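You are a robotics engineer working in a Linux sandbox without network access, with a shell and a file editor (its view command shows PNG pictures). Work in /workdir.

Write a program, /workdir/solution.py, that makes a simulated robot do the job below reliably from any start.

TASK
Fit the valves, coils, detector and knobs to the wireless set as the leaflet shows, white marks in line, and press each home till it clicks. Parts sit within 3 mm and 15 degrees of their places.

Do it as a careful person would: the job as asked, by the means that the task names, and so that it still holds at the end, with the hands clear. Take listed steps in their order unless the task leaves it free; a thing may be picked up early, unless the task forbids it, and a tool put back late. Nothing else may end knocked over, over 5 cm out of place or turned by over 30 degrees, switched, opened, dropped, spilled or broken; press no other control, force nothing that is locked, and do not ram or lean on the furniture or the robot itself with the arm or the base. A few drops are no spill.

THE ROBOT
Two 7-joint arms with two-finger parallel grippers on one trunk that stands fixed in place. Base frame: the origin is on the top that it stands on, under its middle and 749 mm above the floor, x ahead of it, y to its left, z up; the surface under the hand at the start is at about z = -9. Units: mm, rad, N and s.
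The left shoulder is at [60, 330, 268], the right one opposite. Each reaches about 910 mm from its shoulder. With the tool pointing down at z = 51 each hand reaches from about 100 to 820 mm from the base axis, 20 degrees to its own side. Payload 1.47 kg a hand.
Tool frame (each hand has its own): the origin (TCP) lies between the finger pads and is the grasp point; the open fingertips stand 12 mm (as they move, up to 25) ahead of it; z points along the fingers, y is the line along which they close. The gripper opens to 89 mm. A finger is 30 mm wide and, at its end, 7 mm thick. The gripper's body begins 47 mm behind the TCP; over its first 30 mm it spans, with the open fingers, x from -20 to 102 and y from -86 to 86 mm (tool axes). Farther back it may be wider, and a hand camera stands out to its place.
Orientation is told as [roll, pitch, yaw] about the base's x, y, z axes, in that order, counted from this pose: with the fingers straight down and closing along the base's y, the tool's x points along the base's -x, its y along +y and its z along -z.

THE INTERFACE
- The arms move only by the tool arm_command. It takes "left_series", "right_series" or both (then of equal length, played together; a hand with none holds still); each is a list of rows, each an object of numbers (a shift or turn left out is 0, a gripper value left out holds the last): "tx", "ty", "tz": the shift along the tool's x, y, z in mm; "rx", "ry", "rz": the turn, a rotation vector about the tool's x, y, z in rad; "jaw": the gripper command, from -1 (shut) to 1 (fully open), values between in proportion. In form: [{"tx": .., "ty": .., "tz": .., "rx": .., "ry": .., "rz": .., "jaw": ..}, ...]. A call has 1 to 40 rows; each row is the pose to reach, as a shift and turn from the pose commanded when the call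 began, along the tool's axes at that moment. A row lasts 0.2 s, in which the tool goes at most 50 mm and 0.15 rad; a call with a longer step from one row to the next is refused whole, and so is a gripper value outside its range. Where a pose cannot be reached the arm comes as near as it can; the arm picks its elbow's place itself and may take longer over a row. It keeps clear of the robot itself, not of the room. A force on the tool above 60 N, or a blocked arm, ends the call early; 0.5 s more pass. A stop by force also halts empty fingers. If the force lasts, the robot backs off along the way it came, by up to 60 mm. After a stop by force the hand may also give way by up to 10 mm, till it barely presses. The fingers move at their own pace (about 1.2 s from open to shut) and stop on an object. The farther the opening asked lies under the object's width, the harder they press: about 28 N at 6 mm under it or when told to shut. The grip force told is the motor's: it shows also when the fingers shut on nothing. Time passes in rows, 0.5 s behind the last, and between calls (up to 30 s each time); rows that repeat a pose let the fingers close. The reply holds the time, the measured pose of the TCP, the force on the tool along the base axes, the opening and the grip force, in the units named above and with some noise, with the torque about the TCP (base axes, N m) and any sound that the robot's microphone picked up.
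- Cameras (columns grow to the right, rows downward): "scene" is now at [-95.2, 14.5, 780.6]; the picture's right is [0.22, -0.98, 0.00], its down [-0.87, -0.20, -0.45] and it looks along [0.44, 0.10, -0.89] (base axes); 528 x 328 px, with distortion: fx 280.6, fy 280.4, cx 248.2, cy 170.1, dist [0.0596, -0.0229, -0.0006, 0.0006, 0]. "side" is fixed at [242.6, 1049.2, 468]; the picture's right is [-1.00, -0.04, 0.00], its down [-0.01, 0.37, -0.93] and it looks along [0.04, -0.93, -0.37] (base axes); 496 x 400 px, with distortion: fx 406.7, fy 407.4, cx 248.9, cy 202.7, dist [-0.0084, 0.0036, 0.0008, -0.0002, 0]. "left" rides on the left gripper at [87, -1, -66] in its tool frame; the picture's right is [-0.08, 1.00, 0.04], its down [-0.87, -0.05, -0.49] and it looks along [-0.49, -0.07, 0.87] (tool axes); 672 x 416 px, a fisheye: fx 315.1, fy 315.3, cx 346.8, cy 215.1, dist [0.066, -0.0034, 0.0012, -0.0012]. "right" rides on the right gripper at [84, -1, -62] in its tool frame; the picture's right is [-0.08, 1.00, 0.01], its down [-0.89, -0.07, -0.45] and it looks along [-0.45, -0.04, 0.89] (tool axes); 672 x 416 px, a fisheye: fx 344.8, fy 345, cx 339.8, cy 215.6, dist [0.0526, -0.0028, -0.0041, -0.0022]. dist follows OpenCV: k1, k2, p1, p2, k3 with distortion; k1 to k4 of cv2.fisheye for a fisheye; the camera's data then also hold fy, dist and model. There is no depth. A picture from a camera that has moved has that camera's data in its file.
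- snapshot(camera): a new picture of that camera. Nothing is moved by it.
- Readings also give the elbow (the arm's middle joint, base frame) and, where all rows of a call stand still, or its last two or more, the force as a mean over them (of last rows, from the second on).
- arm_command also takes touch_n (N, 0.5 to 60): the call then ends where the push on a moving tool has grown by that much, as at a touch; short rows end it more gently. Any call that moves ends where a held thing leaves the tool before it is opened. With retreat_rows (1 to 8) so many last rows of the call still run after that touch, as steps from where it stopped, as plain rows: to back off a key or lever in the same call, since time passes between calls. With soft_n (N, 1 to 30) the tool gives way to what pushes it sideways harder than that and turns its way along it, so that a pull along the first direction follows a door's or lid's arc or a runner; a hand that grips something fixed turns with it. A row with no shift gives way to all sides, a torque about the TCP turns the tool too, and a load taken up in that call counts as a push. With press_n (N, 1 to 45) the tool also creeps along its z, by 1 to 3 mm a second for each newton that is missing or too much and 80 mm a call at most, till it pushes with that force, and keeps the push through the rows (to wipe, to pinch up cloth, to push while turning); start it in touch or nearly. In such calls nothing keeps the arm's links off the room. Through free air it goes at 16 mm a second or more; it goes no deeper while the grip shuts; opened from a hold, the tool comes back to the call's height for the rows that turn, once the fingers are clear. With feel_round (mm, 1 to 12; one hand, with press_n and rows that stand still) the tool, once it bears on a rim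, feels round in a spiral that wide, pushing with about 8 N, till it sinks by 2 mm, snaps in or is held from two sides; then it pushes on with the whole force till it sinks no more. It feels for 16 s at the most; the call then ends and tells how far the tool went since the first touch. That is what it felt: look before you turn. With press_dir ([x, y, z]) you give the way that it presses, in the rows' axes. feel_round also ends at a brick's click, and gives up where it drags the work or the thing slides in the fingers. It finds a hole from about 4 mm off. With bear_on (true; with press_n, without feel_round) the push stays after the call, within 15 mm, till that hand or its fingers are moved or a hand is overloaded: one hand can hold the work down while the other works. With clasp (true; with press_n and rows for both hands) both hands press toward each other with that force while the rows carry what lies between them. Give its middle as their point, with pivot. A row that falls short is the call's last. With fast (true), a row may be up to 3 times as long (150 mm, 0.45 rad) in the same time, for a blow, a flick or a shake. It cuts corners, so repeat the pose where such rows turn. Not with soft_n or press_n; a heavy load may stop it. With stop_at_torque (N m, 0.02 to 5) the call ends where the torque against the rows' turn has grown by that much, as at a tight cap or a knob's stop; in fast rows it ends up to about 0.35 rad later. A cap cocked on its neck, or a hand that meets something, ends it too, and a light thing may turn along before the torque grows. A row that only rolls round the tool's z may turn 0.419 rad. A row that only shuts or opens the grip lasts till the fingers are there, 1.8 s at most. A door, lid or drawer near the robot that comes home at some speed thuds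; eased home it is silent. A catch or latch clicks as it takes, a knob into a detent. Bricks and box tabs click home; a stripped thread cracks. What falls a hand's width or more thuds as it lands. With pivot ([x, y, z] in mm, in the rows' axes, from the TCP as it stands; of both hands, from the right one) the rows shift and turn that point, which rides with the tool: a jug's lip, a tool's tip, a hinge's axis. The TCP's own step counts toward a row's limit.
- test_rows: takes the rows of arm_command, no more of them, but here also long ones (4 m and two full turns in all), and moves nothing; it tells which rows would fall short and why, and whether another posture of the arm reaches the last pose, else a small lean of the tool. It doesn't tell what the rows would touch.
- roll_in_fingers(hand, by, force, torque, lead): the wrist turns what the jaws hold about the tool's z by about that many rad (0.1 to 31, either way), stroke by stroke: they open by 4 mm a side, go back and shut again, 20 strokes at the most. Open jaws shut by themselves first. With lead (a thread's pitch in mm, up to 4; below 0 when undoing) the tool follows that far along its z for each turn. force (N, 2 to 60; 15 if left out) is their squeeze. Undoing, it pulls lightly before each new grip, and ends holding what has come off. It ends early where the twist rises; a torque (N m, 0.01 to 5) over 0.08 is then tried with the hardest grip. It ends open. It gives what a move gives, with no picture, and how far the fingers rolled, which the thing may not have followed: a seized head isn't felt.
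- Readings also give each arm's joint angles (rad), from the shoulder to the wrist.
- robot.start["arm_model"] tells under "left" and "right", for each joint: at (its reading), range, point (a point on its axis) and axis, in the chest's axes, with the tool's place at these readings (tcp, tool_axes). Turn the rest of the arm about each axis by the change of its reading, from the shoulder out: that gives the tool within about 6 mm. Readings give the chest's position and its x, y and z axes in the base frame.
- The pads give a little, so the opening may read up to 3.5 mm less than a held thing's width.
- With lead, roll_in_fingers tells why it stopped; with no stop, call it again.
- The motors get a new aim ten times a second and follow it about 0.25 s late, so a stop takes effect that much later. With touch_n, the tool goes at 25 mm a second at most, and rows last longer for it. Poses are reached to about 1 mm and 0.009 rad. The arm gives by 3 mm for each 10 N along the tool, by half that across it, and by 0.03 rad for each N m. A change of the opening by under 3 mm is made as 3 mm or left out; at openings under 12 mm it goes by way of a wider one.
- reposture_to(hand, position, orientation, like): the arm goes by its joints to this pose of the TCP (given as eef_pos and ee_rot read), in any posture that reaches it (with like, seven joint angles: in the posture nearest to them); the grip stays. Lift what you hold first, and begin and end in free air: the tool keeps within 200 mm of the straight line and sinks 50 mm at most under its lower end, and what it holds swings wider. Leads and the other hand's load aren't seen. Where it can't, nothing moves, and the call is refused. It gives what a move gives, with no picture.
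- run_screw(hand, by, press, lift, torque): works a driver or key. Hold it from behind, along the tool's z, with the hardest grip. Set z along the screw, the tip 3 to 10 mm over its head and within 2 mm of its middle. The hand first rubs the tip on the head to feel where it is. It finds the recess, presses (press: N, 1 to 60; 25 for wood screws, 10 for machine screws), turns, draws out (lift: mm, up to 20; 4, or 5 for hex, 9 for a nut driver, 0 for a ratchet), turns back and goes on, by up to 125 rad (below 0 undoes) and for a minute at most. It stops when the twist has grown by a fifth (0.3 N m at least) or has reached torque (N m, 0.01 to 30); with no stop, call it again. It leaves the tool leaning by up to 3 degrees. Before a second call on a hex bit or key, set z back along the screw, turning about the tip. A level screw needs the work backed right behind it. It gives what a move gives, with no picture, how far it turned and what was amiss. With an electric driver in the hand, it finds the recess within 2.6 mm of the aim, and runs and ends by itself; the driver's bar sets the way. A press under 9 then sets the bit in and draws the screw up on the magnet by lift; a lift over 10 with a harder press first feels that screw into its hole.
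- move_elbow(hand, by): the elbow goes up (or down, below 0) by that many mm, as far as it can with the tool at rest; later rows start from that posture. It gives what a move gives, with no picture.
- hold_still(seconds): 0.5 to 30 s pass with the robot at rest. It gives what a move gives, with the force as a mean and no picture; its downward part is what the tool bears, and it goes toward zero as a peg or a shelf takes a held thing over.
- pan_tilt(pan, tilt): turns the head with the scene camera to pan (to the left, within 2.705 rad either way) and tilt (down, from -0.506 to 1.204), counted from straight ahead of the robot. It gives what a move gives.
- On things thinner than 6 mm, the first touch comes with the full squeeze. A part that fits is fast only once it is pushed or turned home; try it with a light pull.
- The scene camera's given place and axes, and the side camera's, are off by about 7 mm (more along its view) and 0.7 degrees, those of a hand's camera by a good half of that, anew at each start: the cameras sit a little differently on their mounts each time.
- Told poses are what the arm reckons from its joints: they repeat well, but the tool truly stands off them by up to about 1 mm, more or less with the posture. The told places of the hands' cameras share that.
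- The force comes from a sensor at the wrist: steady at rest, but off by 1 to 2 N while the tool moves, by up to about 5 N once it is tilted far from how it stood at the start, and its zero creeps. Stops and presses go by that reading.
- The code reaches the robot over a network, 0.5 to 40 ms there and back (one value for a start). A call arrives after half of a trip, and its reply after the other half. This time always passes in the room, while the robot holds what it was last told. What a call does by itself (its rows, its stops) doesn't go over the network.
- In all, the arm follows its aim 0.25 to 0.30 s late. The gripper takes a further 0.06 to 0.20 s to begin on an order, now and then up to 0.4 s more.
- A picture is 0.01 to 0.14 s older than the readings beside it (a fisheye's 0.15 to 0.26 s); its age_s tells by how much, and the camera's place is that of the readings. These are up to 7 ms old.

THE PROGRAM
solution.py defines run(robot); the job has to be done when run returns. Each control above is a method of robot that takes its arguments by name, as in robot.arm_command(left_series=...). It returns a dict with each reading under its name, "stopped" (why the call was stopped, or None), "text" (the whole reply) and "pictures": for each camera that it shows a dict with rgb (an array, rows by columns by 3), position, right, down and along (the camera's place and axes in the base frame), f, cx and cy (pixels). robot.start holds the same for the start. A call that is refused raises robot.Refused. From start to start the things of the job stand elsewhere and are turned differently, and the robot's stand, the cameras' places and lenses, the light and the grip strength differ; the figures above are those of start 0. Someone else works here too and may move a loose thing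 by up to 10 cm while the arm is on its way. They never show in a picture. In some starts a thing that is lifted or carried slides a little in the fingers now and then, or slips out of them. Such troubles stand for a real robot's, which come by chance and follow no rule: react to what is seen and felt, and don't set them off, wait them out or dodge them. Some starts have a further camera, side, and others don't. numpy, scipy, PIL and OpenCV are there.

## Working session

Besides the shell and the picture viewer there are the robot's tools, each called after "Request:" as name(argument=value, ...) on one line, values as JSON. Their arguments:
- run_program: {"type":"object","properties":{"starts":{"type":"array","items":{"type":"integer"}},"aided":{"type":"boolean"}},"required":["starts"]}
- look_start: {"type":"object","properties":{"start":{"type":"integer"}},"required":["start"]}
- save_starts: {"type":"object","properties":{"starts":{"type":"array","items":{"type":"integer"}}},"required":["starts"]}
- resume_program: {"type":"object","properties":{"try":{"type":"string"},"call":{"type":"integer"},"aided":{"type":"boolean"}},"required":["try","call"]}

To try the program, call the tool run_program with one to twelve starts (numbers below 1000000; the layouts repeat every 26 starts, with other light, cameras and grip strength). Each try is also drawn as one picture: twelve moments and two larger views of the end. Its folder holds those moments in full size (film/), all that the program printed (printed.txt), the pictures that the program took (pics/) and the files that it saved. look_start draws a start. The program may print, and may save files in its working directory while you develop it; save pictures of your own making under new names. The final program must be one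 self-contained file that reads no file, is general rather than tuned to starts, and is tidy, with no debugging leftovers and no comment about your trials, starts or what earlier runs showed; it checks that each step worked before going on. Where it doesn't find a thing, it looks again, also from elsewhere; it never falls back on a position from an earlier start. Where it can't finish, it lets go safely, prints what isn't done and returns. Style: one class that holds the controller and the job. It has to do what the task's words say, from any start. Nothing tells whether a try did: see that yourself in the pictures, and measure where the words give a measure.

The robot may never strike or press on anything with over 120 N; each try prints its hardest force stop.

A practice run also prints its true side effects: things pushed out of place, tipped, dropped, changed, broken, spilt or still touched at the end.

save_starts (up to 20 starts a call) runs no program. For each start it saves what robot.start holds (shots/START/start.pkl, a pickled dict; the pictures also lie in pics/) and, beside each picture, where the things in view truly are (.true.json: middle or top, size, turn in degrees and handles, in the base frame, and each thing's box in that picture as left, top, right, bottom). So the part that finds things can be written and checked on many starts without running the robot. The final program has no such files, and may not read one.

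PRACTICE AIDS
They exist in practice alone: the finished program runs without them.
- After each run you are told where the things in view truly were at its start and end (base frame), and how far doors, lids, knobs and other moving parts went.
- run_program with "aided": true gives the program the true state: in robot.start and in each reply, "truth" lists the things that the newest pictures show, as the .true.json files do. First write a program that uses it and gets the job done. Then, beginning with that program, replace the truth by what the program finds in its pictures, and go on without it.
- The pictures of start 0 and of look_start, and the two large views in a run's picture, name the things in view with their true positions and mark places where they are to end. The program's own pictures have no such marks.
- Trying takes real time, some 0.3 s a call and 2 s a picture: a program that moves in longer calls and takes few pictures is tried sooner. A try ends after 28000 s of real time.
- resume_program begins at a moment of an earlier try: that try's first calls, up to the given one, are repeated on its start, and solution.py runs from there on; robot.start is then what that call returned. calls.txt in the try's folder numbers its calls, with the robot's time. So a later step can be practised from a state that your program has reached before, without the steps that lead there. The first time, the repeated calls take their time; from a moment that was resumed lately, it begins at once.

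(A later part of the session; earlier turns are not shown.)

```bash
cd /workdir; cat src/b2_vision.py
```

```text
# ---------------------------------------------------------------- seeing

def camera_pose(picture):
    return frame(picture["down"], picture["along"], picture["position"])


def make_view(picture, hand, tool, opening, mount):
    rgb = cv2.GaussianBlur(np.asarray(picture["rgb"], np.float32), (0, 0), 0.6)
    return Record(hand=hand, tool=tool, camera=tool @ mount, rgb=rgb, cast=np.zeros(3),
                  focal=np.array([picture["f"], picture["fy"]]),
                  centre=np.array([picture["cx"], picture["cy"]]),
                  bend=np.r_[picture["dist"][::-1], 1],
                  fingers=[obstacle(hand, apply(tool, points)) for points in finger_shapes(opening)])


def project(view, points):
    """Pixels of points in a fisheye view."""
    local = (points - view.camera[:3, 3]) @ view.camera[:3, :3]
    off_axis = np.hypot(local[..., 0], local[..., 1]) + 1e-9
    angle = np.minimum(np.arctan2(off_axis, local[..., 2]), 1.4)
    bent = angle * np.polyval(view.bend, angle ** 2)
    return local[..., :2] * (bent / off_axis)[..., None] * view.focal + view.centre


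def rays_through(view, pixels):
    flat, angles = (pixels - view.centre) / view.focal, np.linspace(0, 1.4, 200)
    angle = np.interp(norm(flat), angles * np.polyval(view.bend, angles ** 2), angles)[:, None]
    return np.c_[unit(flat) * np.sin(angle), np.cos(angle)] @ view.camera[:3, :3].T


def in_frame(view, pixels, border=4):
    inside = (pixels > border) & (pixels < np.array(view.rgb.shape[1::-1]) - 1 - border)
    return inside.all(-1) & (norm((pixels - view.centre) / view.focal) < 1.02)


def sample(image, pixels):
    """An image's values at a two-dimensional array of pixels."""
    return cv2.remap(image, pixels.astype(np.float32), None, cv2.INTER_LINEAR,
                     borderMode=cv2.BORDER_REPLICATE)


def tone(rgb):
    """Lightness and two colour contrasts, in which exposure and colour cast are mere offsets."""
    return np.log(np.asarray(rgb, np.float32) + 10) @ TONE_AXES.T


def finger_shapes(opening):
    half, tip = opening / 2, tip_ahead(opening)
    for side in (-1, 1):
        yield np.r_[box((0, side * (half + 3.5), tip), (32, 9, 2)),
                    box((0, side * (half + 8), tip - 40), (34, 18, 2))]
        yield box((0, side * (half + 22), tip - 58), (36, 46, 38))


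def uncovered(view, obstacles, margin):
    """A mask of the pixels that show neither the fingers nor any of the obstacles."""
    mask = np.ones(view.rgb.shape[:2], np.float32)
    for thing in view.fingers + obstacles:
        corners = thing.points[ConvexHull(thing.points).simplices]
        edges = np.linspace(corners, np.roll(corners, -1, 1), 6, axis=2)
        for facet in project(view, edges.reshape(len(corners), -1, 3)).round().astype(np.int32):
            cv2.fillPoly(mask, [facet], 0)
    return cv2.erode(mask, np.ones((2 * margin + 1,) * 2))


def plan_view(views, low, high, height, pitch, obstacles=()):
    """The tones of a level plane, each spot from the views that look most steeply down on it."""
    axes = [np.arange(low[i], high[i], pitch) for i in (0, 1)]
    points = grid(*axes, [height]).reshape(len(axes[0]), -1, 3)
    layers = np.zeros((len(views), *points.shape), np.float16)
    worth = layers[..., 0].copy()
    for index, view in enumerate(views):
        pixels = project(view, points)
        seen = in_frame(view, pixels) * sample(uncovered(view, list(obstacles), 3), pixels)
        central = 1 - 0.3 * norm((pixels - view.centre) / view.focal) ** 2
        layers[index] = tone(sample(view.rgb, pixels)) - view.cast
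        worth[index] = seen * central * unit(view.camera[:3, 3] - points)[..., 2] ** 2
    return Record(views=views, points=points, pitch=pitch, layers=layers, worth=worth,
                  tones=fused(layers, worth))


def fused(layers, worth):
    """For each spot the median of its three best layers, or the best if there are fewer, or 0."""
    order = np.argsort(-worth, 0)[:3]
    order = np.where(np.take_along_axis(worth, order, 0) > 0.3, order, order[0])
    tones = np.median(np.float32(np.take_along_axis(layers, order[..., None], 0)), 0)
    return tones * (worth.max(0) > 0.1)[..., None]


def even_out(views):
    """Finds the casts with which the views agree and the table top has the tone zero."""
    plan = plan_view(views, (0, -700), (900, 700), 0, 15)
    rows, differences = [np.ones(len(views))], [np.zeros(3)]
    for i, j in itertools.combinations(range(len(views)), 2):
        both = (plan.worth[i] > 0.3) & (plan.worth[j] > 0.3)
        if both.sum() > 50:
            rows.append(np.sqrt(both.sum()) * np.subtract(*np.eye(len(views))[[i, j]]))
            differences.append(rows[-1][i] * np.median((plan.layers[i] - plan.layers[j])[both], 0))
    casts = np.linalg.lstsq(rows, differences, rcond=None)[0]
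    near = (abs(plan.points - 320 * X) < 300).all(2)
    tones = fused(plan.layers - casts[:, None, None], plan.worth)[near]
    alike = norm(tones - tones[:, None]) < 0.06
    table = tones[alike[alike.sum(1).argmax()]].mean(0)
    for view, cast in zip(views, casts):
        view.cast = view.cast + cast + table


def table_top(plan):
    """The sides of the table top: they lie round the largest stretch that has its tone."""
    plain = (norm(plan.tones * (0.15, 1, 1)) < 0.11) & (plan.worth.max(0) > 0.1)
    plain = cv2.morphologyEx(np.uint8(plain), cv2.MORPH_OPEN, np.ones((3, 3)))
    _, labels, stats, _ = cv2.connectedComponentsWithStats(plain)
    areas = np.r_[0, stats[1:, cv2.CC_STAT_AREA]]
    return faces_of(plan.points[areas[labels] > 0.1 * areas.max()][:, :2])


def floor_plan(views, low, high, floor, pitch, covers=(), above=15):
    """A plan of what lies on a floor, with the light on that floor made even."""
    covers = [cover for cover in covers if cover.name != floor.name]
    plan = plan_view(views, low, high, floor.height + above, pitch, covers)
    plan.floor, plan.covers, plan.layers = floor, covers, None
    plan.way = unit(plan.points.mean((0, 1)) - views[0].camera[:3, 3]) if len(views) == 1 else -Z
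    plan.seen = (plan.worth.max(0) > 0.1) & (distance_to(floor.sides, plan.points[..., :2]) < 5)
    tones = raw = plan.tones - np.float32(floor.tone)
    for slack in (0.4, 0.25, 0.15, 0.12):
        bare = np.float32(plan.seen * np.exp(-norm(tones / (slack, 0.1, 0.1)) ** 2))[..., None]
        sums = np.dstack([bare * raw, bare])
        for _ in range(3):
            sums = cv2.blur(sums, (int(80 / pitch) | 1,) * 2)
        tones = raw - sums[..., :3] / (sums[..., 3:] + 1e-4)
    plan.tones = tones * plan.seen[..., None]
    return plan


def template(model, pose, pitch, way, ground):
    """A model and its shadow, seen along a way on the plane z = 0: tones against a ground, and weights."""
    pieces = [(apply(pose, piece.points), piece.material) for piece in model]
    pieces.sort(key=lambda piece: (piece[1] != "glass", piece[1] not in ("mirror", "metal"),
                                   -piece[0].mean(0) @ way))
    flats = [(points - points[:, 2:] * way / way[2])[:, 1::-1] * 3 / pitch for points, _ in pieces]
    half = (abs(np.concatenate(flats)).max(0) / 3 + 10 / pitch).astype(int) + 1
    canvas = np.zeros((*(6 * half[::-1] + 3), 4), np.float32)
    for flat, (_, material) in zip(flats, pieces):
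        corners = (flat + 3 * half + 1).round().astype(np.int32)
        cv2.fillConvexPoly(canvas, cv2.convexHull(corners), (*np.subtract(TONES[material], ground), 1))
    canvas[..., 0] -= 0.8 * (1 - canvas[..., 3]) * cv2.GaussianBlur(canvas[..., 3], (0, 0), 24 / pitch)
    canvas = cv2.GaussianBlur(canvas, (0, 0), 2.2)[1::3, 1::3]
    tones, cover = canvas[..., :3], canvas[..., 3]
    rim = cv2.dilate(cover, cv2.getStructuringElement(cv2.MORPH_ELLIPSE, (int(18 / pitch) | 1,) * 2))
    weight = (cover + rim) / (cover + rim).sum()
    tones[..., 0] -= (weight * tones[..., 0]).sum()
    return tones, weight


def matches(plan, model, poses):
    """Yields the places in a plan for a model in any of the poses, best first, as (score up to 1, pose)."""
    def swept(layer, kernel):
        return cv2.filter2D(layer, -1, kernel, borderType=cv2.BORDER_CONSTANT)

    image = cv2.GaussianBlur(np.float32(plan.tones), (0, 0), 0.6)
    squares = (image ** 2).sum(2)
    best, which = np.full(image.shape[:2], -1, np.float32), np.zeros(image.shape[:2], int)
    for index, pose in enumerate(shift(-plan.points[0, 0] * Z) @ poses):
        tones, weight = template(model, pose, plan.pitch, plan.way, plan.floor.tone)
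        common = sum(swept(image[..., i], weight * tones[..., i]) for i in range(3))
        contrast = swept(squares, weight) - swept(image[..., 0], weight) ** 2
        score = 2 * common / (contrast + (weight * norm(tones) ** 2).sum())
        which[score > best], best = index, np.maximum(score, best)
    while best.max() > 0.2:
        spot = np.unravel_index(best.argmax(), best.shape)
        yield float(best[spot]), shift(plan.points[spot] * (1, 1, 0)) @ poses[which[spot]]
        best[norm(plan.points - plan.points[spot]) < 0.5 * plan.pitch * min(weight.shape)] = -1


def outline(view, model, pose, obstacles, shortest):
    """Visible points on the outlines of a model's pieces, their tangents and their pieces."""
    eye = apply(inverse(pose), view.camera[:3, 3])
    rows = [np.zeros((0, 7))]
    for index, piece in enumerate(model):
        if not piece.edged:
            continue
        rays = piece.points - eye
        local = rays @ frame(view.camera[:3, 1] @ pose[:3, :3], rays.mean(0), 0)[:3, :3]
        flat = local[:, :2] / local[:, 2:] * view.focal
        ring = cv2.convexHull(flat.astype(np.float32), returnPoints=False)[:, 0]
        ring = np.r_[ring, ring[0]]
        run = np.r_[0, np.cumsum(norm(np.diff(flat[ring], axis=0)))]
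        if run[-1] > shortest:
            count = int(np.clip(run[-1] / 3, 6, 80))
            at = np.interp((np.arange(count) + 0.5) * run[-1] / count, run, np.arange(len(run)))
            a, b = piece.points[ring[at.astype(int)]], piece.points[ring[at.astype(int) + 1]]
            rows.append(np.c_[a + (b - a) * (at % 1)[:, None], unit(b - a), np.full(count, index)])
    rows = np.concatenate(rows)
    rows = rows[in_frame(view, project(view, apply(pose, rows[:, :3])))]
    for index, piece in enumerate(model):
        if piece.faces is not None:
            rows = rows[(rows[:, 6] == index) | ~hidden_by(piece.faces, eye, rows[:, :3])]
    for thing in view.fingers + list(obstacles):
        rows = rows[~hidden_by(thing.faces @ pose, eye, rows[:, :3])]
    return apply(pose, rows[:, :3]), rows[:, 3:6] @ pose[:3, :3].T, rows[:, 6].astype(int)


def edges(view, model, pose, reach, obstacles=()):
    """Where a view shows edges within reach (pixels) of a model's outline.

    For each point of the outline: how far out its edge lies, how clear that edge is, and by
    how many pixels the point goes outward for each millimetre that it is moved.
    """
    points, tangents, pieces = outline(view, model, pose, obstacles, 6 * reach)
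    vague = np.array([piece.material in ("glass", "hole") for piece in model])[pieces]
    found = Record(points=points, slopes=points, gaps=0.0 * vague, clear=0.0 * vague, sharp=~vague)
    found.pieces = pieces  # DEV
    if not len(points):
        return found
    pixels = project(view, points)
    rates = (project(view, points[:, None] + 0.01 * np.eye(3)) - pixels[:, None]) / 0.01
    along = unit((tangents[:, None] @ rates)[:, 0])
    normals = along[:, ::-1] * (1, -1)
    offsets = np.arange(-reach - 2, reach + 2.1, 0.5)
    lines = pixels[:, None] + normals[:, None] * offsets[:, None]
    rgb = np.mean([sample(view.rgb, lines + side * along[:, None]) for side in (-1, 0, 1)], 0)
    tones, light, offsets = tone(rgb), rgb ** 2.2, offsets[2:-1] - 0.25
    steps, rises = tones[:, :-3] - tones[:, 3:], light[:, :-3] - light[:, 3:]
    wanted = unit(np.array([TONES[piece.material] for piece in model]) * (0.6, 1, 1))[pieces]
    strength = np.where(vague[:, None], 0.5 * norm(steps), (steps @ wanted[..., None])[..., 0])
    peak = np.arange(len(points)), (strength / (1 + (offsets / reach) ** 2)).argmax(1)
    rise = (rises @ unit(rises[peak])[..., None])[..., 0] * (abs(offsets - offsets[peak[1], None]) < 1.8)
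    share = np.maximum(rise - 0.5 * rise.max(1, keepdims=True), 1e-9)
    found.slopes, found.gaps = (rates @ normals[..., None])[..., 0], share @ offsets / share.sum(1)
    found.clear = np.clip(strength[peak] / 0.06 - 0.3, 0, 1) * (abs(found.gaps) < reach)
    return found


def twist_rows(found, pivot, axes):
    """For each edge: pixels outward for a shift along each axis, and for a turn about it."""
    return np.c_[found.slopes @ axes, np.cross(found.points - pivot, found.slopes) @ axes]


def robust_step(rows, gaps, clear, reach, spread, so_far):
    """The step that closes most gaps while the sum of all steps stays within its spread."""
    step, prior = np.zeros(len(spread)), (0.6 * reach / np.asarray(spread)) ** 2
    for width in (1.0, 0.5, 0.3, 0.3):
        weighted = rows.T * clear / (1 + ((rows @ step - gaps) / (width * reach)) ** 2) ** 2
        step = np.linalg.solve(weighted @ rows + np.diag(prior), weighted @ gaps - prior * so_far)
    return step


def fit(views, model, pose, spread, reaches, obstacles=(), axes=np.eye(3), least=0):
    """Lays a model's outline on the edges in some views; gives the pose and the share that fits.

    spread tells how far the pose may be off: three shifts along the axes, three turns about them.
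    A short outline proves little: it counts as one of at least so many points.
    """
    middle, so_far = model[0].points.mean(0), np.zeros(6)
    for reach in reaches:
        found = [edges(view, model, pose, reach, obstacles) for view in views]
        pivot = apply(pose, middle)
        rows = np.concatenate([twist_rows(some, pivot, axes) for some in found])
        gaps, clear, sharp = np.concatenate([(some.gaps, some.clear, some.sharp) for some in found], 1)
        step = robust_step(rows, gaps, clear * (0.4 + 0.6 * sharp), reach, spread, so_far)
        pose, so_far = shift(axes @ step[:3]) @ turn(axes @ step[3:], pivot) @ pose, so_far + step
    return pose, (clear * sharp * (abs(rows @ step - gaps) < 0.6 * reach)).sum() / max(sharp.sum() + 5, least)


def settle(views, model, pose, obstacles):
    """Fits a thing that rests as in a pose, but may be shifted and turned."""
    return fit(views, model, pose, (8, 8, 0.05, 5e-4, 5e-4, 0.3), (11, 7, 4, 3, 2), obstacles)


def settle_askew(views, part, pose, floor, obstacles):
    """As settle, unless the views plainly show that the part leans or lies on something."""
    best, middle = settle(views, part.model, pose, obstacles), apply(pose, part.middle)
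    nearer = views[0].camera[:3, 3] - middle
    to_beat = best[1] + 0.1
    for lift, lean in itertools.product((2, 13), np.r_[[0 * Z], 0.3 * heading(circle(5))]):
        guess = shift(lift * nearer / nearer[2]) @ turn(lean, middle) @ pose
        found = fit(views, part.model, guess, (6, 6, 6, 0.15, 0.15, 0.2), (9, 6, 4, 3, 2), obstacles)
        if found[1] > to_beat and -2.5 < apply(found[0], part.hull)[:, 2].min() - floor.height < 30:
            best, to_beat = found, found[1]
    return best


def pose_in_hand(view, part, grip):
    """The pose of a held part: close to its grip, unless it has plainly slid or swung in the fingers."""
    was, pads = view.tool @ grip, (tip_ahead(part.grips.width) - 8) * Z
    sight = frame(view.tool[:3, 1], apply(was, part.middle) - view.camera[:3, 3], 0)
    best, share = fit([view], part.model, was, (0.25, 0.5, 0.01, 0.001, 0.001, 0.002), (6, 4, 4),
                      axes=sight[:3, :3], least=90)
    first = share  # DEV
    to_beat = max(share + 0.25, 0.55)
    slides = np.r_[grid((0, -6, 6), (0, -6, 6, -12), (0, -0.25, 0.25, -0.5, 0.5), [0]),
                   grid([0], (0, 6), (0, -0.2, 0.2), (-0.15, 0.15))]
    for x, z, swing, skew in slides if share < 0.7 else ():
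        guess = view.tool @ shift((x, 0, z)) @ turn(swing * Y + skew * np.cross(grip[:3, 2], Y), pads) @ grip
        pose, share = fit([view], part.model, guess, (1.5, 0.5, 1.5, 0.02, 0.05, 0.02), (12, 8, 5, 4),
                          axes=view.tool[:3, :3], least=90)
        share -= np.dot((0.01, 0.15), apart(pose, was, part.grips.waist * Z))
        if share > to_beat:
            best, to_beat = pose, share
    print("in hand", first, "SLID" * bool(to_beat > max(first + 0.25, 0.55)), to_beat)  # DEV
    return best


def calibrate(views, mounts, deck, scale, reaches):
    """Fits the deck's pose, the set's scale and the cameras' mounts to views of the set."""
    spread = np.r_[20, 20, 20, 1e-5, 1e-5, 0.1, 0.05, np.tile([3, 3, 3, 0.006, 0.006, 0.006], 2),
                   np.full(3 * len(views), 0.5)]
    so_far, mounts = np.zeros(len(spread)), dict(mounts)
    for reach in reaches:
        model, rows, found = scaled(set_model(), scale), [], []
        for index, view in enumerate(views):
            own, mount = slice(19 + 3 * index, 22 + 3 * index), 7 + 6 * HANDS.index(view.hand)
            view.camera = shift(so_far[own]) @ view.tool @ mounts[view.hand]
            found.append(edges(view, model, deck, reach))
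            block = np.zeros((len(found[-1].gaps), len(spread)))
            block[:, :6] = twist_rows(found[-1], deck[:3, 3], np.eye(3))
            block[:, 6] = (found[-1].slopes * (found[-1].points - deck[:3, 3])).sum(1)
            block[:, mount:mount + 6] = -twist_rows(found[-1], view.camera[:3, 3], view.camera[:3, :3])
            block[:, own] = -found[-1].slopes
            rows.append(block)
        gaps, clear = np.concatenate([(some.gaps, some.clear) for some in found], 1)
        step = robust_step(np.concatenate(rows), gaps, clear, reach, spread, so_far)
        deck, scale = shift(step[:3]) @ turn(step[3:6], deck[:3, 3]) @ deck, scale * (1 + step[6])
        for hand, change in zip(HANDS, step[7:19].reshape(2, 6)):
            mounts[hand] = mounts[hand] @ shift(change[:3]) @ turn(change[3:])
        so_far += step
    return mounts, deck, scale, np.mean(clear * (abs(gaps) < 1.2))


def has_colour(views, piece, pose):
    """Whether the hue of a strongly coloured piece is to be seen at its place."""
    wanted = np.array(TONES[piece.material][1:])
    points = apply(pose, 0.8 * piece.points + 0.2 * piece.points.mean(0))[None]
    seen = [np.median(tone(sample(view.rgb, project(view, points)))[0] - view.cast, 0)[1:]
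            for view in views]
    return norm(wanted) < 0.5 or (seen @ unit(wanted) / (norm(seen) + 0.03)).max() > 0.78


def mark_angle(views, part, pose, scale):
    """How far a part is turned about its axis from a pose, by its white mark, and how plainly."""
    if part.kind == "valve":
        spots, facing = grid([0], [-14.9], np.arange(13, 29, 2.5)), -Y
    else:
        spots, facing = np.r_[grid([0], [5, 7, 9], [24]), grid([0], [15.5, 18, 20.5], [6])], Z
    angles = circle(180)
    poses = pose @ turn(np.outer(angles, Z))
    whiter = unit(np.subtract(TONES["white"], TONES[part.model[0].material]))
    total, count = np.zeros(180), np.full(180, 2.0)
    for view in views:
        eye = view.camera[:3, 3]
        lines = [apply(poses, scale * spots + x * X) for x in (0, -3, 3)]
        middle, *sides = [tone(sample(view.rgb, project(view, line))) @ whiter for line in lines]
        seen = (unit(eye - lines[0]) * (poses[:, None, :3, :3] @ facing)).sum(2) > 0.25
        seen &= in_frame(view, project(view, lines[0]))
        for faces in [finger.faces for finger in view.fingers] + [part.model[1].faces @ inverse(pose)]:
            seen &= ~hidden_by(faces, eye, lines[0].reshape(-1, 3)).reshape(seen.shape)
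        total += (seen * (middle - np.maximum(*sides))).sum(1)
        count += seen.sum(1)
    return angles[(total / count).argmax()], (total / count).max()


def shows_hole(view, pose):
    """Whether the foot of a knob in this pose has a dark hole in its middle."""
    rings = apply(pose, lathe([(1.5, 0), (7, 0)])).reshape(2, -1, 3)
    middle, rim = tone(sample(view.rgb, project(view, rings)))[..., 0]
    print("hole", np.percentile(rim, 30) - middle.min())  # DEV
    return np.percentile(rim, 30) - middle.min() > 0.25


def shared_features(views):
    """The places of print and other patterns that two of the views show."""
    sift, matcher = cv2.SIFT_create(1200, contrastThreshold=0.02), cv2.BFMatcher(crossCheck=True)
    seen, places = [], []
    for view in views:
        grey = np.uint8(np.clip(view.rgb.mean(2) * 150 / np.exp(view.cast[0] / 0.9), 0, 255))
        keys, looks = sift.detectAndCompute(grey, np.uint8(uncovered(view, [], 4)))
        if len(keys) > 1:
            seen.append((view.camera[:3, 3], rays_through(view, cv2.KeyPoint_convert(keys)), looks))
    for (eye, rays, looks), (other_eye, other_rays, other_looks) in itertools.combinations(seen, 2):
        i, j = np.array([(m.queryIdx, m.trainIdx) for m in matcher.match(looks, other_looks)]).T
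        across = np.cross(rays[i], other_rays[j])
        depth = (np.cross(other_eye - eye, other_rays[j]) * across).sum(1) / (norm(across) ** 2 + 1e-9)
        meet = (abs(unit(across) @ (other_eye - eye)) < 1.5) & (norm(across) > 0.15) & (depth > 80)
        places.append(eye + rays[i][meet] * depth[meet, None])
    return np.concatenate(places)


def leaflet_shape(features, table):
    """The wedge that the leaflet's stand fills, from the features that lie on its leaning board."""
    points, lean = features[abs(features[:, 2] - table - 165) < 135] - table * Z, np.tan(deg(30))
    backs = heading(circle(720))
    depths = np.round((backs @ points.T - lean * points[:, 2]) / 5)
    counts = [np.unique(row, return_counts=True) for row in depths]
    best = np.argmax([count.max(initial=0) for _, count in counts])
    if counts[best][1].max(initial=0) < 40:
        return None
    depth = counts[best][0][counts[best][1].argmax()]
    stand = frame(backs[best], Z, table * Z)
    board = points[abs(depths[best] - depth) <= 1] @ stand[:3, :3]
    board = board[abs(board[:, 0] - np.percentile(board[:, 0], (2, 98)).mean()) < 240]
    left, right = np.sort(board[:, 0])[[8, -9]]
    width = max(right - left + 32, 750 - (right - left))
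    wedge = [(x, y, z) for x in (-width / 2, width / 2)
             for y, z in ((0, 0), (300 * lean, 300), (205, 300), (205, 0))]
    return apply(stand @ shift(((left + right) / 2, np.median(board[:, 1] - lean * board[:, 2]), 0)), wedge)
```

```bash
cd /workdir; cat src/c_arm.py src/d_const.py src/e_motion.py
```

```text
# ---------------------------------------------------------------- the arms

def make_arm(start, hand):
    """An arm's joints, and a stock of natural postures from which to solve for a pose."""
    model, chest = start["arm_model"][hand], np.array(start["chest position"])
    axes = unit(model["axis"])
    tool = np.array(model["tool_axes"])
    arm = Record(at=np.array(model["at"]), limits=np.array(model["range"]).T, axes=axes,
                 spin=np.array([np.cross(np.eye(3), axis) for axis in axes]),
                 points=np.array(model["point"] + [model["tcp"]]) + chest,
                 tool=frame(tool[1], tool[2], 0)[:3, :3])
    stock = np.random.default_rng(0).uniform([-2.8, -1.0, -1.1, 0.4, -2.6, -1.5, 0],
                                             [2.8, 1.5, 1.1, 3.1, 2.6, 2.9, 0], (40000, 7))
    pose = forward(arm, stock)[0]
    useful = (pose[:, 2, 2] < 0.3) & (pose[:, 2, 3] > -60) & (pose[:, 2, 3] < 550)
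    arm.stock, arm.index = stock[useful], cKDTree(posture_key(pose[useful]))
    return arm


def posture_key(poses):
    return np.c_[apply(poses, -240 * Z), 200 * poses[:, :3, 2]]


def forward(arm, postures):
    """Tool poses, joint places and joint axes for an array of postures."""
    angles = (postures - arm.at)[..., None, None]
    rotation = np.tile(np.eye(3), (len(postures), 1, 1))
    places, axes = [np.tile(arm.points[0], (len(postures), 1))], []
    for j, spin in enumerate(arm.spin):
        axes.append(rotation @ arm.axes[j])
        rotation = rotation @ (np.eye(3) + np.sin(angles[:, j]) * spin
                               + (1 - np.cos(angles[:, j])) * (spin @ spin))
        places.append(places[-1] + rotation @ (arm.points[j + 1] - arm.points[j]))
    pose = shift(places.pop())
    pose[:, :3, :3] = rotation @ arm.tool
    return pose, np.stack(places, 1), np.stack(axes, 1)


def solve_arm(arm, poses, seeds, steps=8, relax=0):
    """Postures near the seeds that reach the poses, and which of them do.

    Over the first relax steps the spare joint eases towards an upright elbow and away
    from the joints' ends.
    """
    postures = np.array(seeds, float)
    low, high = arm.limits + [[0.03], [-0.03]]
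    for step in range(steps + 1):
        tool, places, axes = forward(arm, postures)
        error = np.c_[(poses - tool)[:, :3, 3] / 300, rotation_of(poses @ inverse(tool))]
        if step == steps:
            return postures, norm(error) < 0.003
        error *= np.minimum(1, 0.5 / (norm(error) + 1e-9))[:, None]
        columns = np.concatenate([np.cross(axes, tool[:, None, :3, 3] - places) / 300, axes], 2)
        jacobian = columns.transpose(0, 2, 1)
        ease = np.zeros_like(postures)
        if step < relax:
            ease = 0.7 * (np.clip(postures, low + 0.3, high - 0.3) - postures)
            ease -= postures * [0, 0, 0.25, 0, 0.05, 0, 0]
        rest = error[..., None] - jacobian @ ease[..., None]
        change = columns @ np.linalg.solve(jacobian @ columns + 1e-3 * np.eye(6), rest)
        postures = np.clip(postures + ease + change[..., 0], low, high)


def stock_seeds(arm, poses, count):
    """For each pose so many stock postures near it, the last joint rolled to suit."""
    seeds = arm.stock[arm.index.query(posture_key(poses), count)[1].ravel()]
    tool, _, axes = forward(arm, seeds)
    have, want = tool[:, :3, 0], np.repeat(poses[:, :3, 0], count, 0)
    seeds[:, 6] = np.arctan2((np.cross(have, want) * axes[:, 6]).sum(1), (have * want).sum(1))
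    return seeds


def tip_ahead(opening):
    """How far the fingertips stand ahead of the TCP: the fingers swing on 55 mm links."""
    return np.sqrt(55.0 ** 2 - (opening / 2 - 9.0) ** 2) - 30.0


def hand_balls(opening, closing_to, camera):
    """The gripper as rows of (x, y, z, radius, comfortable clearance) in the tool frame."""
    half, tip, knuckle = opening / 2, tip_ahead(closing_to), tip_ahead(opening)
    balls = []
    for side in (-1, 1):
        for x in (-15, -5, 5, 15):
            balls += [(x, side * y, z, 0, 5) for y, z in (
                (closing_to / 2 + 2, tip), (half, tip), (half + 7.5, knuckle),
                (half + 8.5, knuckle - 12), (half + 11, knuckle - 25), (half + 14, knuckle - 36))]
        for x in (-8, 8):
            balls += [(x, side * (half + 12), knuckle - 46, 10, 6),
                      (x, side * (half + 28), knuckle - 61, 14, 8),
                      (x, side * (half / 2 + 40), -72, 16, 8)]
        balls += [(0, side * 28, -69, 23, 10), (0, side * 26, -95, 33, 10), (0, side * 15, -125, 41, 12),
                  (-56, side * 15, -88, 6, 8), (-56, side * 15, -119, 6, 8)]
    balls += [(0, 0, -69, 23, 10), (-42, 0, -104, 20, 8), (0, 0, -165, 45, 15), (0, 0, -210, 47, 20),
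              (0, 0, -250, 50, 25)]
    housing = apply(camera, -10 * Z)
    balls += [(*housing, 24, 10), (*(housing + [35, 0, -140]) / 2, 16, 10)]
    return np.array(balls, float)


def link_balls(places, axes):
    """Middles, radii and comfortable clearances of balls that cover wrist, forearm and elbow."""
    shoulder, elbow, wrist = places[:, 1], places[:, 3], places[:, 5]
    back = axes[:, 4] * np.sign(((elbow - wrist) * axes[:, 4]).sum(1))[:, None]
    middles = [wrist + 32 * axes[:, 5], wrist - 32 * axes[:, 5], wrist + 70 * back,
               wrist + 140 * back, wrist + 210 * back, (wrist + 250 * back + elbow) / 2,
               elbow, (shoulder + elbow) / 2]
    return np.stack(middles, 1), np.array([54, 54, 72, 66, 66, 75, 85, 80.0]), np.full(8, 30.0)


def obstacle(name, points):
    return Record(name=name, points=points, faces=faces_of(points),
                  low=points.min(0), high=points.max(0))


def capsule(a, b, radius):
    ball = lathe(radius * heading(deg(np.arange(-75, 76, 30)))[:, :2], sides=12)
    return np.r_[ball + a, ball + b]


def trunk_obstacles(arms, pan, berth=0):
    """The post that carries the head and the columns under the shoulders, widened by a berth."""
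    post = [lathe([(58, -12), (58, 50)], sides=12), lathe([(38 + berth, 50), (38 + berth, 100)], sides=12),
            box((15, 0, 112), (130, 46, 34)), capsule((-10, 0, 140), (-140, 0, 780), 34 + berth)]
    found = [obstacle("post", apply(turn(pan * Z), points)) for points in post]
    for hand, arm in arms.items():
        shoulder = arm.points[0]
        foot = shoulder * [1, 1, 0]
        found += [obstacle(hand, points) for points in (
            lathe([(65, -12), (65, 14), (55, 30)], foot, sides=12), capsule(shoulder, shoulder, 65 + berth),
            np.r_[lathe([(55 + 0.73 * berth, 30)], foot + 0.7 * berth * X), lathe([(55 + berth, 0)], shoulder)])]
    return found


def slimmed(thing, middles, radii):
    """An obstacle, made so much smaller that it touches none of some balls."""
    room = (distance_to(thing.faces, middles) - radii).min()
    return Record(**{**vars(thing), "faces": thing.faces + (0, 0, 0, max(2 - room, 0))})


def crowding(middles, radii, comfort, obstacles, margin):
    """A cost for how near each row of balls comes to the obstacles; infinite within margin."""
    slack = np.full(middles.shape[:2], np.inf)
    reach = (radii + comfort + np.max(margin))[:, None]
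    low, high = middles - reach, middles + reach
    row_low, row_high = low.min(1), high.max(1)
    for thing in obstacles:
        rows = np.flatnonzero(((row_low < thing.high) & (row_high > thing.low)).all(1))
        row, ball = np.nonzero(((low[rows] < thing.high) & (high[rows] > thing.low)).all(2))
        near = rows[row], ball
        slack[near] = np.minimum(slack[near], distance_to(thing.faces, middles[near]) - radii[ball])
    cost = (np.clip(1 - slack / comfort, 0, 1) ** 2).max(1)
    return np.where(slack.min(1) < margin, np.inf, 4 * cost)


# ---------------------------------------------------------------- the job

PARKED = np.array([-1.45, -0.25, 0.0, 1.8, 0.0, 1.6, 0.0])
# What the left camera looks at in a survey (x, y, the picture's turn); the right one mirrors it.
SURVEY = [(150, 540, 270), (480, 520, 270), (760, 330, 180), (720, 0, 180), (450, 200, 180),
          (380, -40, 90), (250, 230, 90), (110, 90, 180)]
LIFT, RUNG, HOVER, PLAY = 55.0, 40.0, 12.0, 4.5


class WirelessSetJob:
    """The controller and the job. A step that fails raises RuntimeError."""

    def __init__(self, robot):
        self.robot = robot
        self.reading = robot.start
        self.arms = {hand: make_arm(robot.start, hand) for hand in HANDS}
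        self.aim = {hand: self.tool(hand) for hand in HANDS}
        self.told_mount = {hand: inverse(self.tool(hand)) @ camera_pose(self.picture(hand))
                           for hand in HANDS}
        self.mount = dict(self.told_mount)
        self.random = np.random.default_rng(1)
        self.table = -5.0
        self.scale = 1.0
        self.deck = self.top = self.plan = None
        self.dead_ends = 0
        self.mishaps = []
        self.furniture = []
        self.parts = []
        self.views = []
        self.held = None

    # ------------------------------------------------------------ readings and calls

    def tool(self, hand):
        pose = shift(self.reading[hand + "_eef_pos"])
        pose[:3, :3] = Rotation.from_euler("xyz", self.reading[hand + "_ee_rot"]).as_matrix()
        return pose @ FINGERS_DOWN

    def posture(self, hand):
        return np.array(self.reading[hand + "_joint angles"])

    def opening(self, hand):
        return float(np.clip(self.reading[hand + "_gripper_width"], 0, FULL_OPENING))

    def picture(self, camera):
        return self.robot.snapshot(camera=camera)["pictures"][camera]

    def force(self, hand):
        return np.array(self.reading.get(hand + "_mean force", self.reading[hand + "_contact_force"]))

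    def call(self, control, **arguments):
        """Uses a control, keeps its readings and listens; returns why it stopped early, if it did."""
        self.reading = getattr(self.robot, control)(**arguments)
        hands = np.array([self.tool(hand) for hand in HANDS])
        for sound in self.reading.get("heard", "").split(", "):
            home = sound in ("snap", "click")
            parts = [part for part in self.parts if part.fitted != home]
            if parts and (home or sound == "pop"):
                min(parts, key=lambda part: norm((self.deck @ part.seat - hands)[:, :2, 3]).min()).fitted = home
        return self.reading["stopped"]

    def series(self, hand, poses):
        change = inverse(self.aim[hand]) @ poses
        rows = np.c_[change[:, :3, 3], rotation_of(change)].tolist()
        return {hand + "_series": [dict(zip(("tx", "ty", "tz", "rx", "ry", "rz"), row)) for row in rows]}

    def follow(self, hand, poses, **options):
        """Leads the tool through some poses; returns why it stopped early, if it did."""
        stopped = self.call("arm_command", **self.series(hand, poses), **options)
        distance, angle = apart(self.tool(hand), poses[-1])
        strayed = max(distance, 100 * angle) > 3 + 1.2 * norm(self.force(hand))
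        self.aim[hand] = self.tool(hand) if stopped or strayed or "press_n" in options else poses[-1]
        return stopped

    def move(self, hand, pose, step=40.0, rest=0, **options):
        """Moves the tool along a straight line and lets it rest there for so many rows."""
        change = inverse(self.aim[hand]) @ pose
        way, rotation = change[:3, 3], rotation_of(change)
        count = int(min(max(norm(way) / step, norm(rotation) / 0.12), 34)) + 1
        done = np.minimum(np.arange(1, count + rest + 1) / count, 1)[:, None]
        return self.follow(hand, self.aim[hand] @ shift(done * way) @ turn(done * rotation), **options)

    def lifted(self, poses, height):
        """Tool poses raised by a height; at the foot of a column they also draw away from it."""
        way = height * Z
        for arm in self.arms.values():
            away = (poses[..., :3, 3] - arm.points[0]) * (1, 1, 0)
            way = way + unit(away) * np.clip(120 - norm(away), 0, 0.8 * height)[..., None]
        return shift(way) @ poses

    def rise(self, hand, height, **options):
        return self.move(hand, self.lifted(self.aim[hand], height), **options)

    def set_jaw(self, hand, opening):
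        jaw = float(np.clip(2 * opening / FULL_OPENING - 1, -1, 1))
        if self.call("arm_command", **{hand + "_series": [{"jaw": jaw}] * 2}):
            self.aim[hand] = self.tool(hand)

    # ------------------------------------------------------------ keeping clear

    def obstacles(self, hand, without=None):
        """All that this hand has to keep clear of while the other arm is parked."""
        other = OTHER[hand]
        places = forward(self.arms[other], PARKED[None])[1][0]
        found = trunk_obstacles(self.arms, self.reading["head pan, tilt"][0], berth=22)
        found.append(obstacle(other, capsule(places[1] - 60 * Z, places[3], 140)))
        found += self.furniture
        return found + [obstacle(part.name, apply(part.pose, part.hull)) for part in self.parts
                        if part.pose is not None and part is not without]

    def hand_cost(self, poses, balls, obstacles, margin=1.0):
        middles = apply(poses, balls[:, :3])
        cost = crowding(middles, balls[:, 3], balls[:, 4], obstacles, margin)
        lowest = (middles[..., 2] - 1.1 * balls[:, 3]).min(1)
        return np.where(lowest < self.table + margin, np.inf, cost)

    def link_cost(self, hand, postures, obstacles, margin=1.0):
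        """A cost for how near the links come to things; infinite where they would touch."""
        middles, radii, comfort = link_balls(*forward(self.arms[hand], postures)[1:])
        cost = crowding(middles, radii, comfort, [thing for thing in obstacles if thing.name != hand], margin)
        return np.where((middles[..., 2] - radii).min(1) < self.table + 10, np.inf, cost)

    def posture_cost(self, hand, postures):
        """A cost for awkward postures; infinite where the arm would meet itself or reach backward."""
        arm = self.arms[hand]
        tool, places, axes = forward(arm, postures)
        middles, radii, _ = link_balls(places, axes)
        wrist, camera = places[:, 5], (tool @ self.mount[hand])[:, None, :3, 3]
        from_column = norm((wrist - arm.points[0])[:, :2])
        room = np.minimum(postures - arm.limits[0], arm.limits[1] - postures)
        cost = 2 * (np.clip(1 - room / 0.2, 0, 1) ** 2).sum(1)
        cost += 3 * np.clip([-0.7, 0.9, 0.4] - postures[:, 1::2], 0, 0.8).sum(1)
        cost += 0.3 * postures[:, 2] ** 2 + 0.1 * postures[:, 4] ** 2 + 15 * np.maximum(postures[:, 3] - 2.9, 0)
        cost += np.clip([170 - from_column, 50 - wrist[:, 0]], 0, None).sum(0) / 20
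        for failed_hand, failed in self.mishaps:
            cost += 5 * (failed_hand == hand) * np.exp(-(norm(postures - failed) / 0.5) ** 2)
        cramped = (from_column < 125) | (wrist[:, 0] < -20) | (postures[:, 3] > 3.08)
        return np.where(cramped | ((norm(middles - camera) - radii).min(1) < 25), np.inf, cost)

    def arm_cost(self, hand, postures, obstacles, margin=1.0):
        return self.link_cost(hand, postures, obstacles, margin) + self.posture_cost(hand, postures)

    def reach(self, hand, poses, balls, obstacles, above=0.0, margin=1.0):
        """For each pose a cost, and the posture that high above it from which to go down."""
        cost = self.hand_cost(poses, balls, obstacles, margin)
        postures = np.zeros((len(poses), 7))
        free = np.flatnonzero(np.isfinite(cost))
        if len(free):
            arm, tries = self.arms[hand], 3
            low = np.repeat(poses[free], tries, 0)
            found, good = solve_arm(arm, low, stock_seeds(arm, poses[free], tries), 10, 6)
            extra = np.where(good, self.arm_cost(hand, found, obstacles, margin), np.inf)
            best = extra.reshape(-1, tries).argmin(1) + tries * np.arange(len(free))
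            found, extra = found[best], extra[best]
            if above:
                high = self.lifted(poses[free], above)
                found, good = solve_arm(arm, high, found, 4)
                extra = np.where(good, np.maximum(extra, self.arm_cost(hand, found, obstacles, margin)), np.inf)
                extra += 3 * np.isinf(self.hand_cost(shift(2 * RUNG * Z) @ high, balls, obstacles, margin))
                cost[free] = np.maximum(cost[free], self.hand_cost(high, balls, obstacles, margin))
            cost[free] += extra
            postures[free] = found
        return cost, postures

    def balls_for(self, hand, part):
        """The gripper as it closes on a part or lets it go."""
        return hand_balls(part.grips.width + 2 * PLAY, part.grips.width, self.mount[hand])

    def balls_now(self, hand):
        """The gripper as it is now, with what it holds."""
        balls = hand_balls(self.opening(hand), self.opening(hand), self.mount[hand])
        if self.held and self.held.hand == hand:
            load = apply(self.held.grip, self.held.part.hull)
            balls = np.r_[balls, np.c_[load, np.tile([0, 5], (len(load), 1))]]
        return balls

    # ------------------------------------------------------------ travelling

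    def way_is_free(self, hand, a, b, balls, obstacles, least):
        """Whether the arm keeps so far clear between two postures, and farther away from its ends."""
        postures = np.linspace(a, b, int(max(abs(b - a) * [40, 40, 30, 30, 20, 20, 8])) + 3)
        poses = forward(self.arms[hand], postures)[0]
        gone = norm(postures[:, None] - [a, b]).min(1)
        margin = np.minimum(least + 70 * gone, 38)
        return (poses[:, 2, 3].max() < 580 and poses[:, 0, 3].min() > poses[[0, -1], 0, 3].min(initial=0) - 30
                and np.isfinite(self.hand_cost(poses, balls, obstacles, margin)).all()
                and np.isfinite(self.link_cost(hand, postures, obstacles, margin / 2)).all()
                and np.isfinite(self.posture_cost(hand, postures))[gone > 0.2].all())

    def ladder(self, hand, posture, balls, obstacles):
        """A posture and those straight above it, as far as the tool is free to rise."""
        arm, rungs = self.arms[hand], [posture]
        pose = forward(arm, posture[None])[0]
        while len(rungs) < 8 and pose[0, 2, 3] < 480:
            pose = self.lifted(pose, RUNG)
            found, good = solve_arm(arm, pose, rungs[-1:], 5)
            cost = self.hand_cost(pose, balls, obstacles, -2) + self.link_cost(hand, found, obstacles, -6)
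            if not good[0] or np.isinf(cost[0]):
                break
            rungs.append(found[0])
        return rungs

    def routes(self, hand, goal):
        """Yields free routes to a posture, each as a height to rise and postures to pass."""
        arm, balls, ends = self.arms[hand], self.balls_now(hand), (self.posture(hand), goal)
        tools, *joints = forward(arm, np.array(ends))
        obstacles = [slimmed(thing, apply(tools, balls[:, :3]), balls[:, 3]) for thing in self.obstacles(hand)]
        obstacles = [thing if thing.name == hand else slimmed(thing, *link_balls(*joints)[:2]) for thing in obstacles]
        ladders = [self.ladder(hand, end, balls, obstacles) for end in ends]
        for least in 14, 0:
            trees = [[(RUNG * i, [rung]) for i, rung in enumerate(ladder)] for ladder in ladders]
            for (rise, a), (_, b) in sorted(itertools.product(*trees), key=lambda pair: pair[0][0] + pair[1][0]):
                if self.way_is_free(hand, a[0], b[0], balls, obstacles, least):
                    yield rise, b
            for spread in np.linspace(0.03, 0.5, 300):
                (rise, a), (drop, b) = (tree[self.random.integers(len(tree))] for tree in trees)
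                via = a[-1] + self.random.random() * (b[-1] - a[-1])
                via[0] -= self.random.random() * max(via[0], 0)
                via[1:6] += self.random.random() * self.random.integers(2, size=5) * (PARKED - via)[1:6]
                via = np.clip(via + self.random.normal(0, spread, 7), *(arm.limits + [[0.1], [-0.1]]))
                if (not self.way_is_free(hand, via, via, balls, obstacles, 30)
                        or self.posture_cost(hand, via[None])[0] > 2 + 10 * spread):
                    continue
                from_a, from_b = (self.way_is_free(hand, end[-1], via, balls, obstacles, least) for end in (a, b))
                if from_a and from_b:
                    yield rise, a[1:] + [via] + b[::-1]
                trees[0] += [(rise, a + [via])] * bool(from_a and len(a) < 10 * spread)
                trees[1] += [(drop, b + [via])] * bool(from_b and len(b) < 10 * spread)

    def glide(self, hand, goal):
        """Leads the tool along the way that it takes when the joints go evenly to a posture."""
        start = self.posture(hand)
        poses = forward(self.arms[hand], np.linspace(start, goal, int(abs(goal - start).sum() / 0.04) + 2))[0]
        for stretch in np.array_split(poses, len(poses) // 40 + 1):
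            if "short by" in self.robot.test_rows(**self.series(hand, stretch))["text"]:
                return None
            stopped = self.follow(hand, stretch)
            if stopped:
                return stopped
        return None

    def swing(self, hand, goal):
        """Goes to a posture in hops in which the tool goes nearly straight; tells if it got there."""
        postures = np.linspace(self.posture(hand), goal, 13)
        poses = forward(self.arms[hand], postures)[0]
        path = poses[:, :3, 3]
        bulge = norm(path - np.linspace(path[0], path[-1], 13)).max()
        if bulge > 110 or path[:, 2].min() < path[[0, -1], 2].min() - 30:
            if not self.swing(hand, postures[6]):
                return False
        try:
            stopped = self.call("reposture_to", hand=hand, position=path[-1].tolist(), like=goal.tolist(),
                                orientation=roll_pitch_yaw(poses[-1] @ FINGERS_DOWN).tolist())
        except self.robot.Refused:
            stopped = self.glide(hand, goal)
        self.aim[hand] = self.tool(hand)
        if stopped:
            raise RuntimeError(f"the {hand} arm {stopped}")
        return apart(self.tool(hand), poses[-1], 100 * X)[0] < 10

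    def travel(self, hand, goal):
        """Brings an arm to a posture through free air."""
        if abs(goal - PARKED)[:6].max() > 0:
            self.park(OTHER[hand])
        pose = forward(self.arms[hand], goal[None])[0][0]
        for failures in range(4):
            height, postures = next(itertools.islice(self.routes(hand, goal), 2 * failures, None), (0, []))
            if not postures:
                break
            if height:
                self.rise(hand, height)
            if all(self.swing(hand, posture) for posture in postures):
                if postures[-1] is not goal:
                    self.move(hand, pose, step=25)
                if apart(self.tool(hand), pose)[0] < 8:
                    self.dead_ends = 0
                    return
                break
        self.mishaps.append((hand, goal))
        self.dead_ends += 1
        if self.dead_ends > 20:
            raise TimeoutError(f"the {hand} arm is stuck")
        raise RuntimeError(f"the {hand} arm finds no way to its goal")

    def park(self, hand):
        now = self.posture(hand)
        if abs(now - PARKED)[:6].max() > 0.35:
            self.travel(hand, np.r_[PARKED[:6], np.clip(now[6], -2.8, 2.8)])

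    def viewpoints(self, hand, target, ways, distance, rolls=circle(8)):
        """Costs and postures for seeing a target along each way, the picture turned by each roll."""
        ways, downs = np.repeat(unit(ways), len(rolls), 0), np.tile(heading(rolls), (len(ways), 1))
        cameras = frame(downs, ways, target - distance * ways) @ turn(deg(-8) * X)
        cost, postures = self.reach(hand, cameras @ inverse(self.mount[hand]), self.balls_now(hand),
                                    self.obstacles(hand), margin=15)
        for thing in self.obstacles(hand):
            if distance_to(thing.faces, target) > 5:
                cost[hidden_by(thing.faces, target, cameras[:, :3, 3])] = np.inf
        return cost + 0.4 * abs(postures - self.posture(hand)).max(1), postures
```

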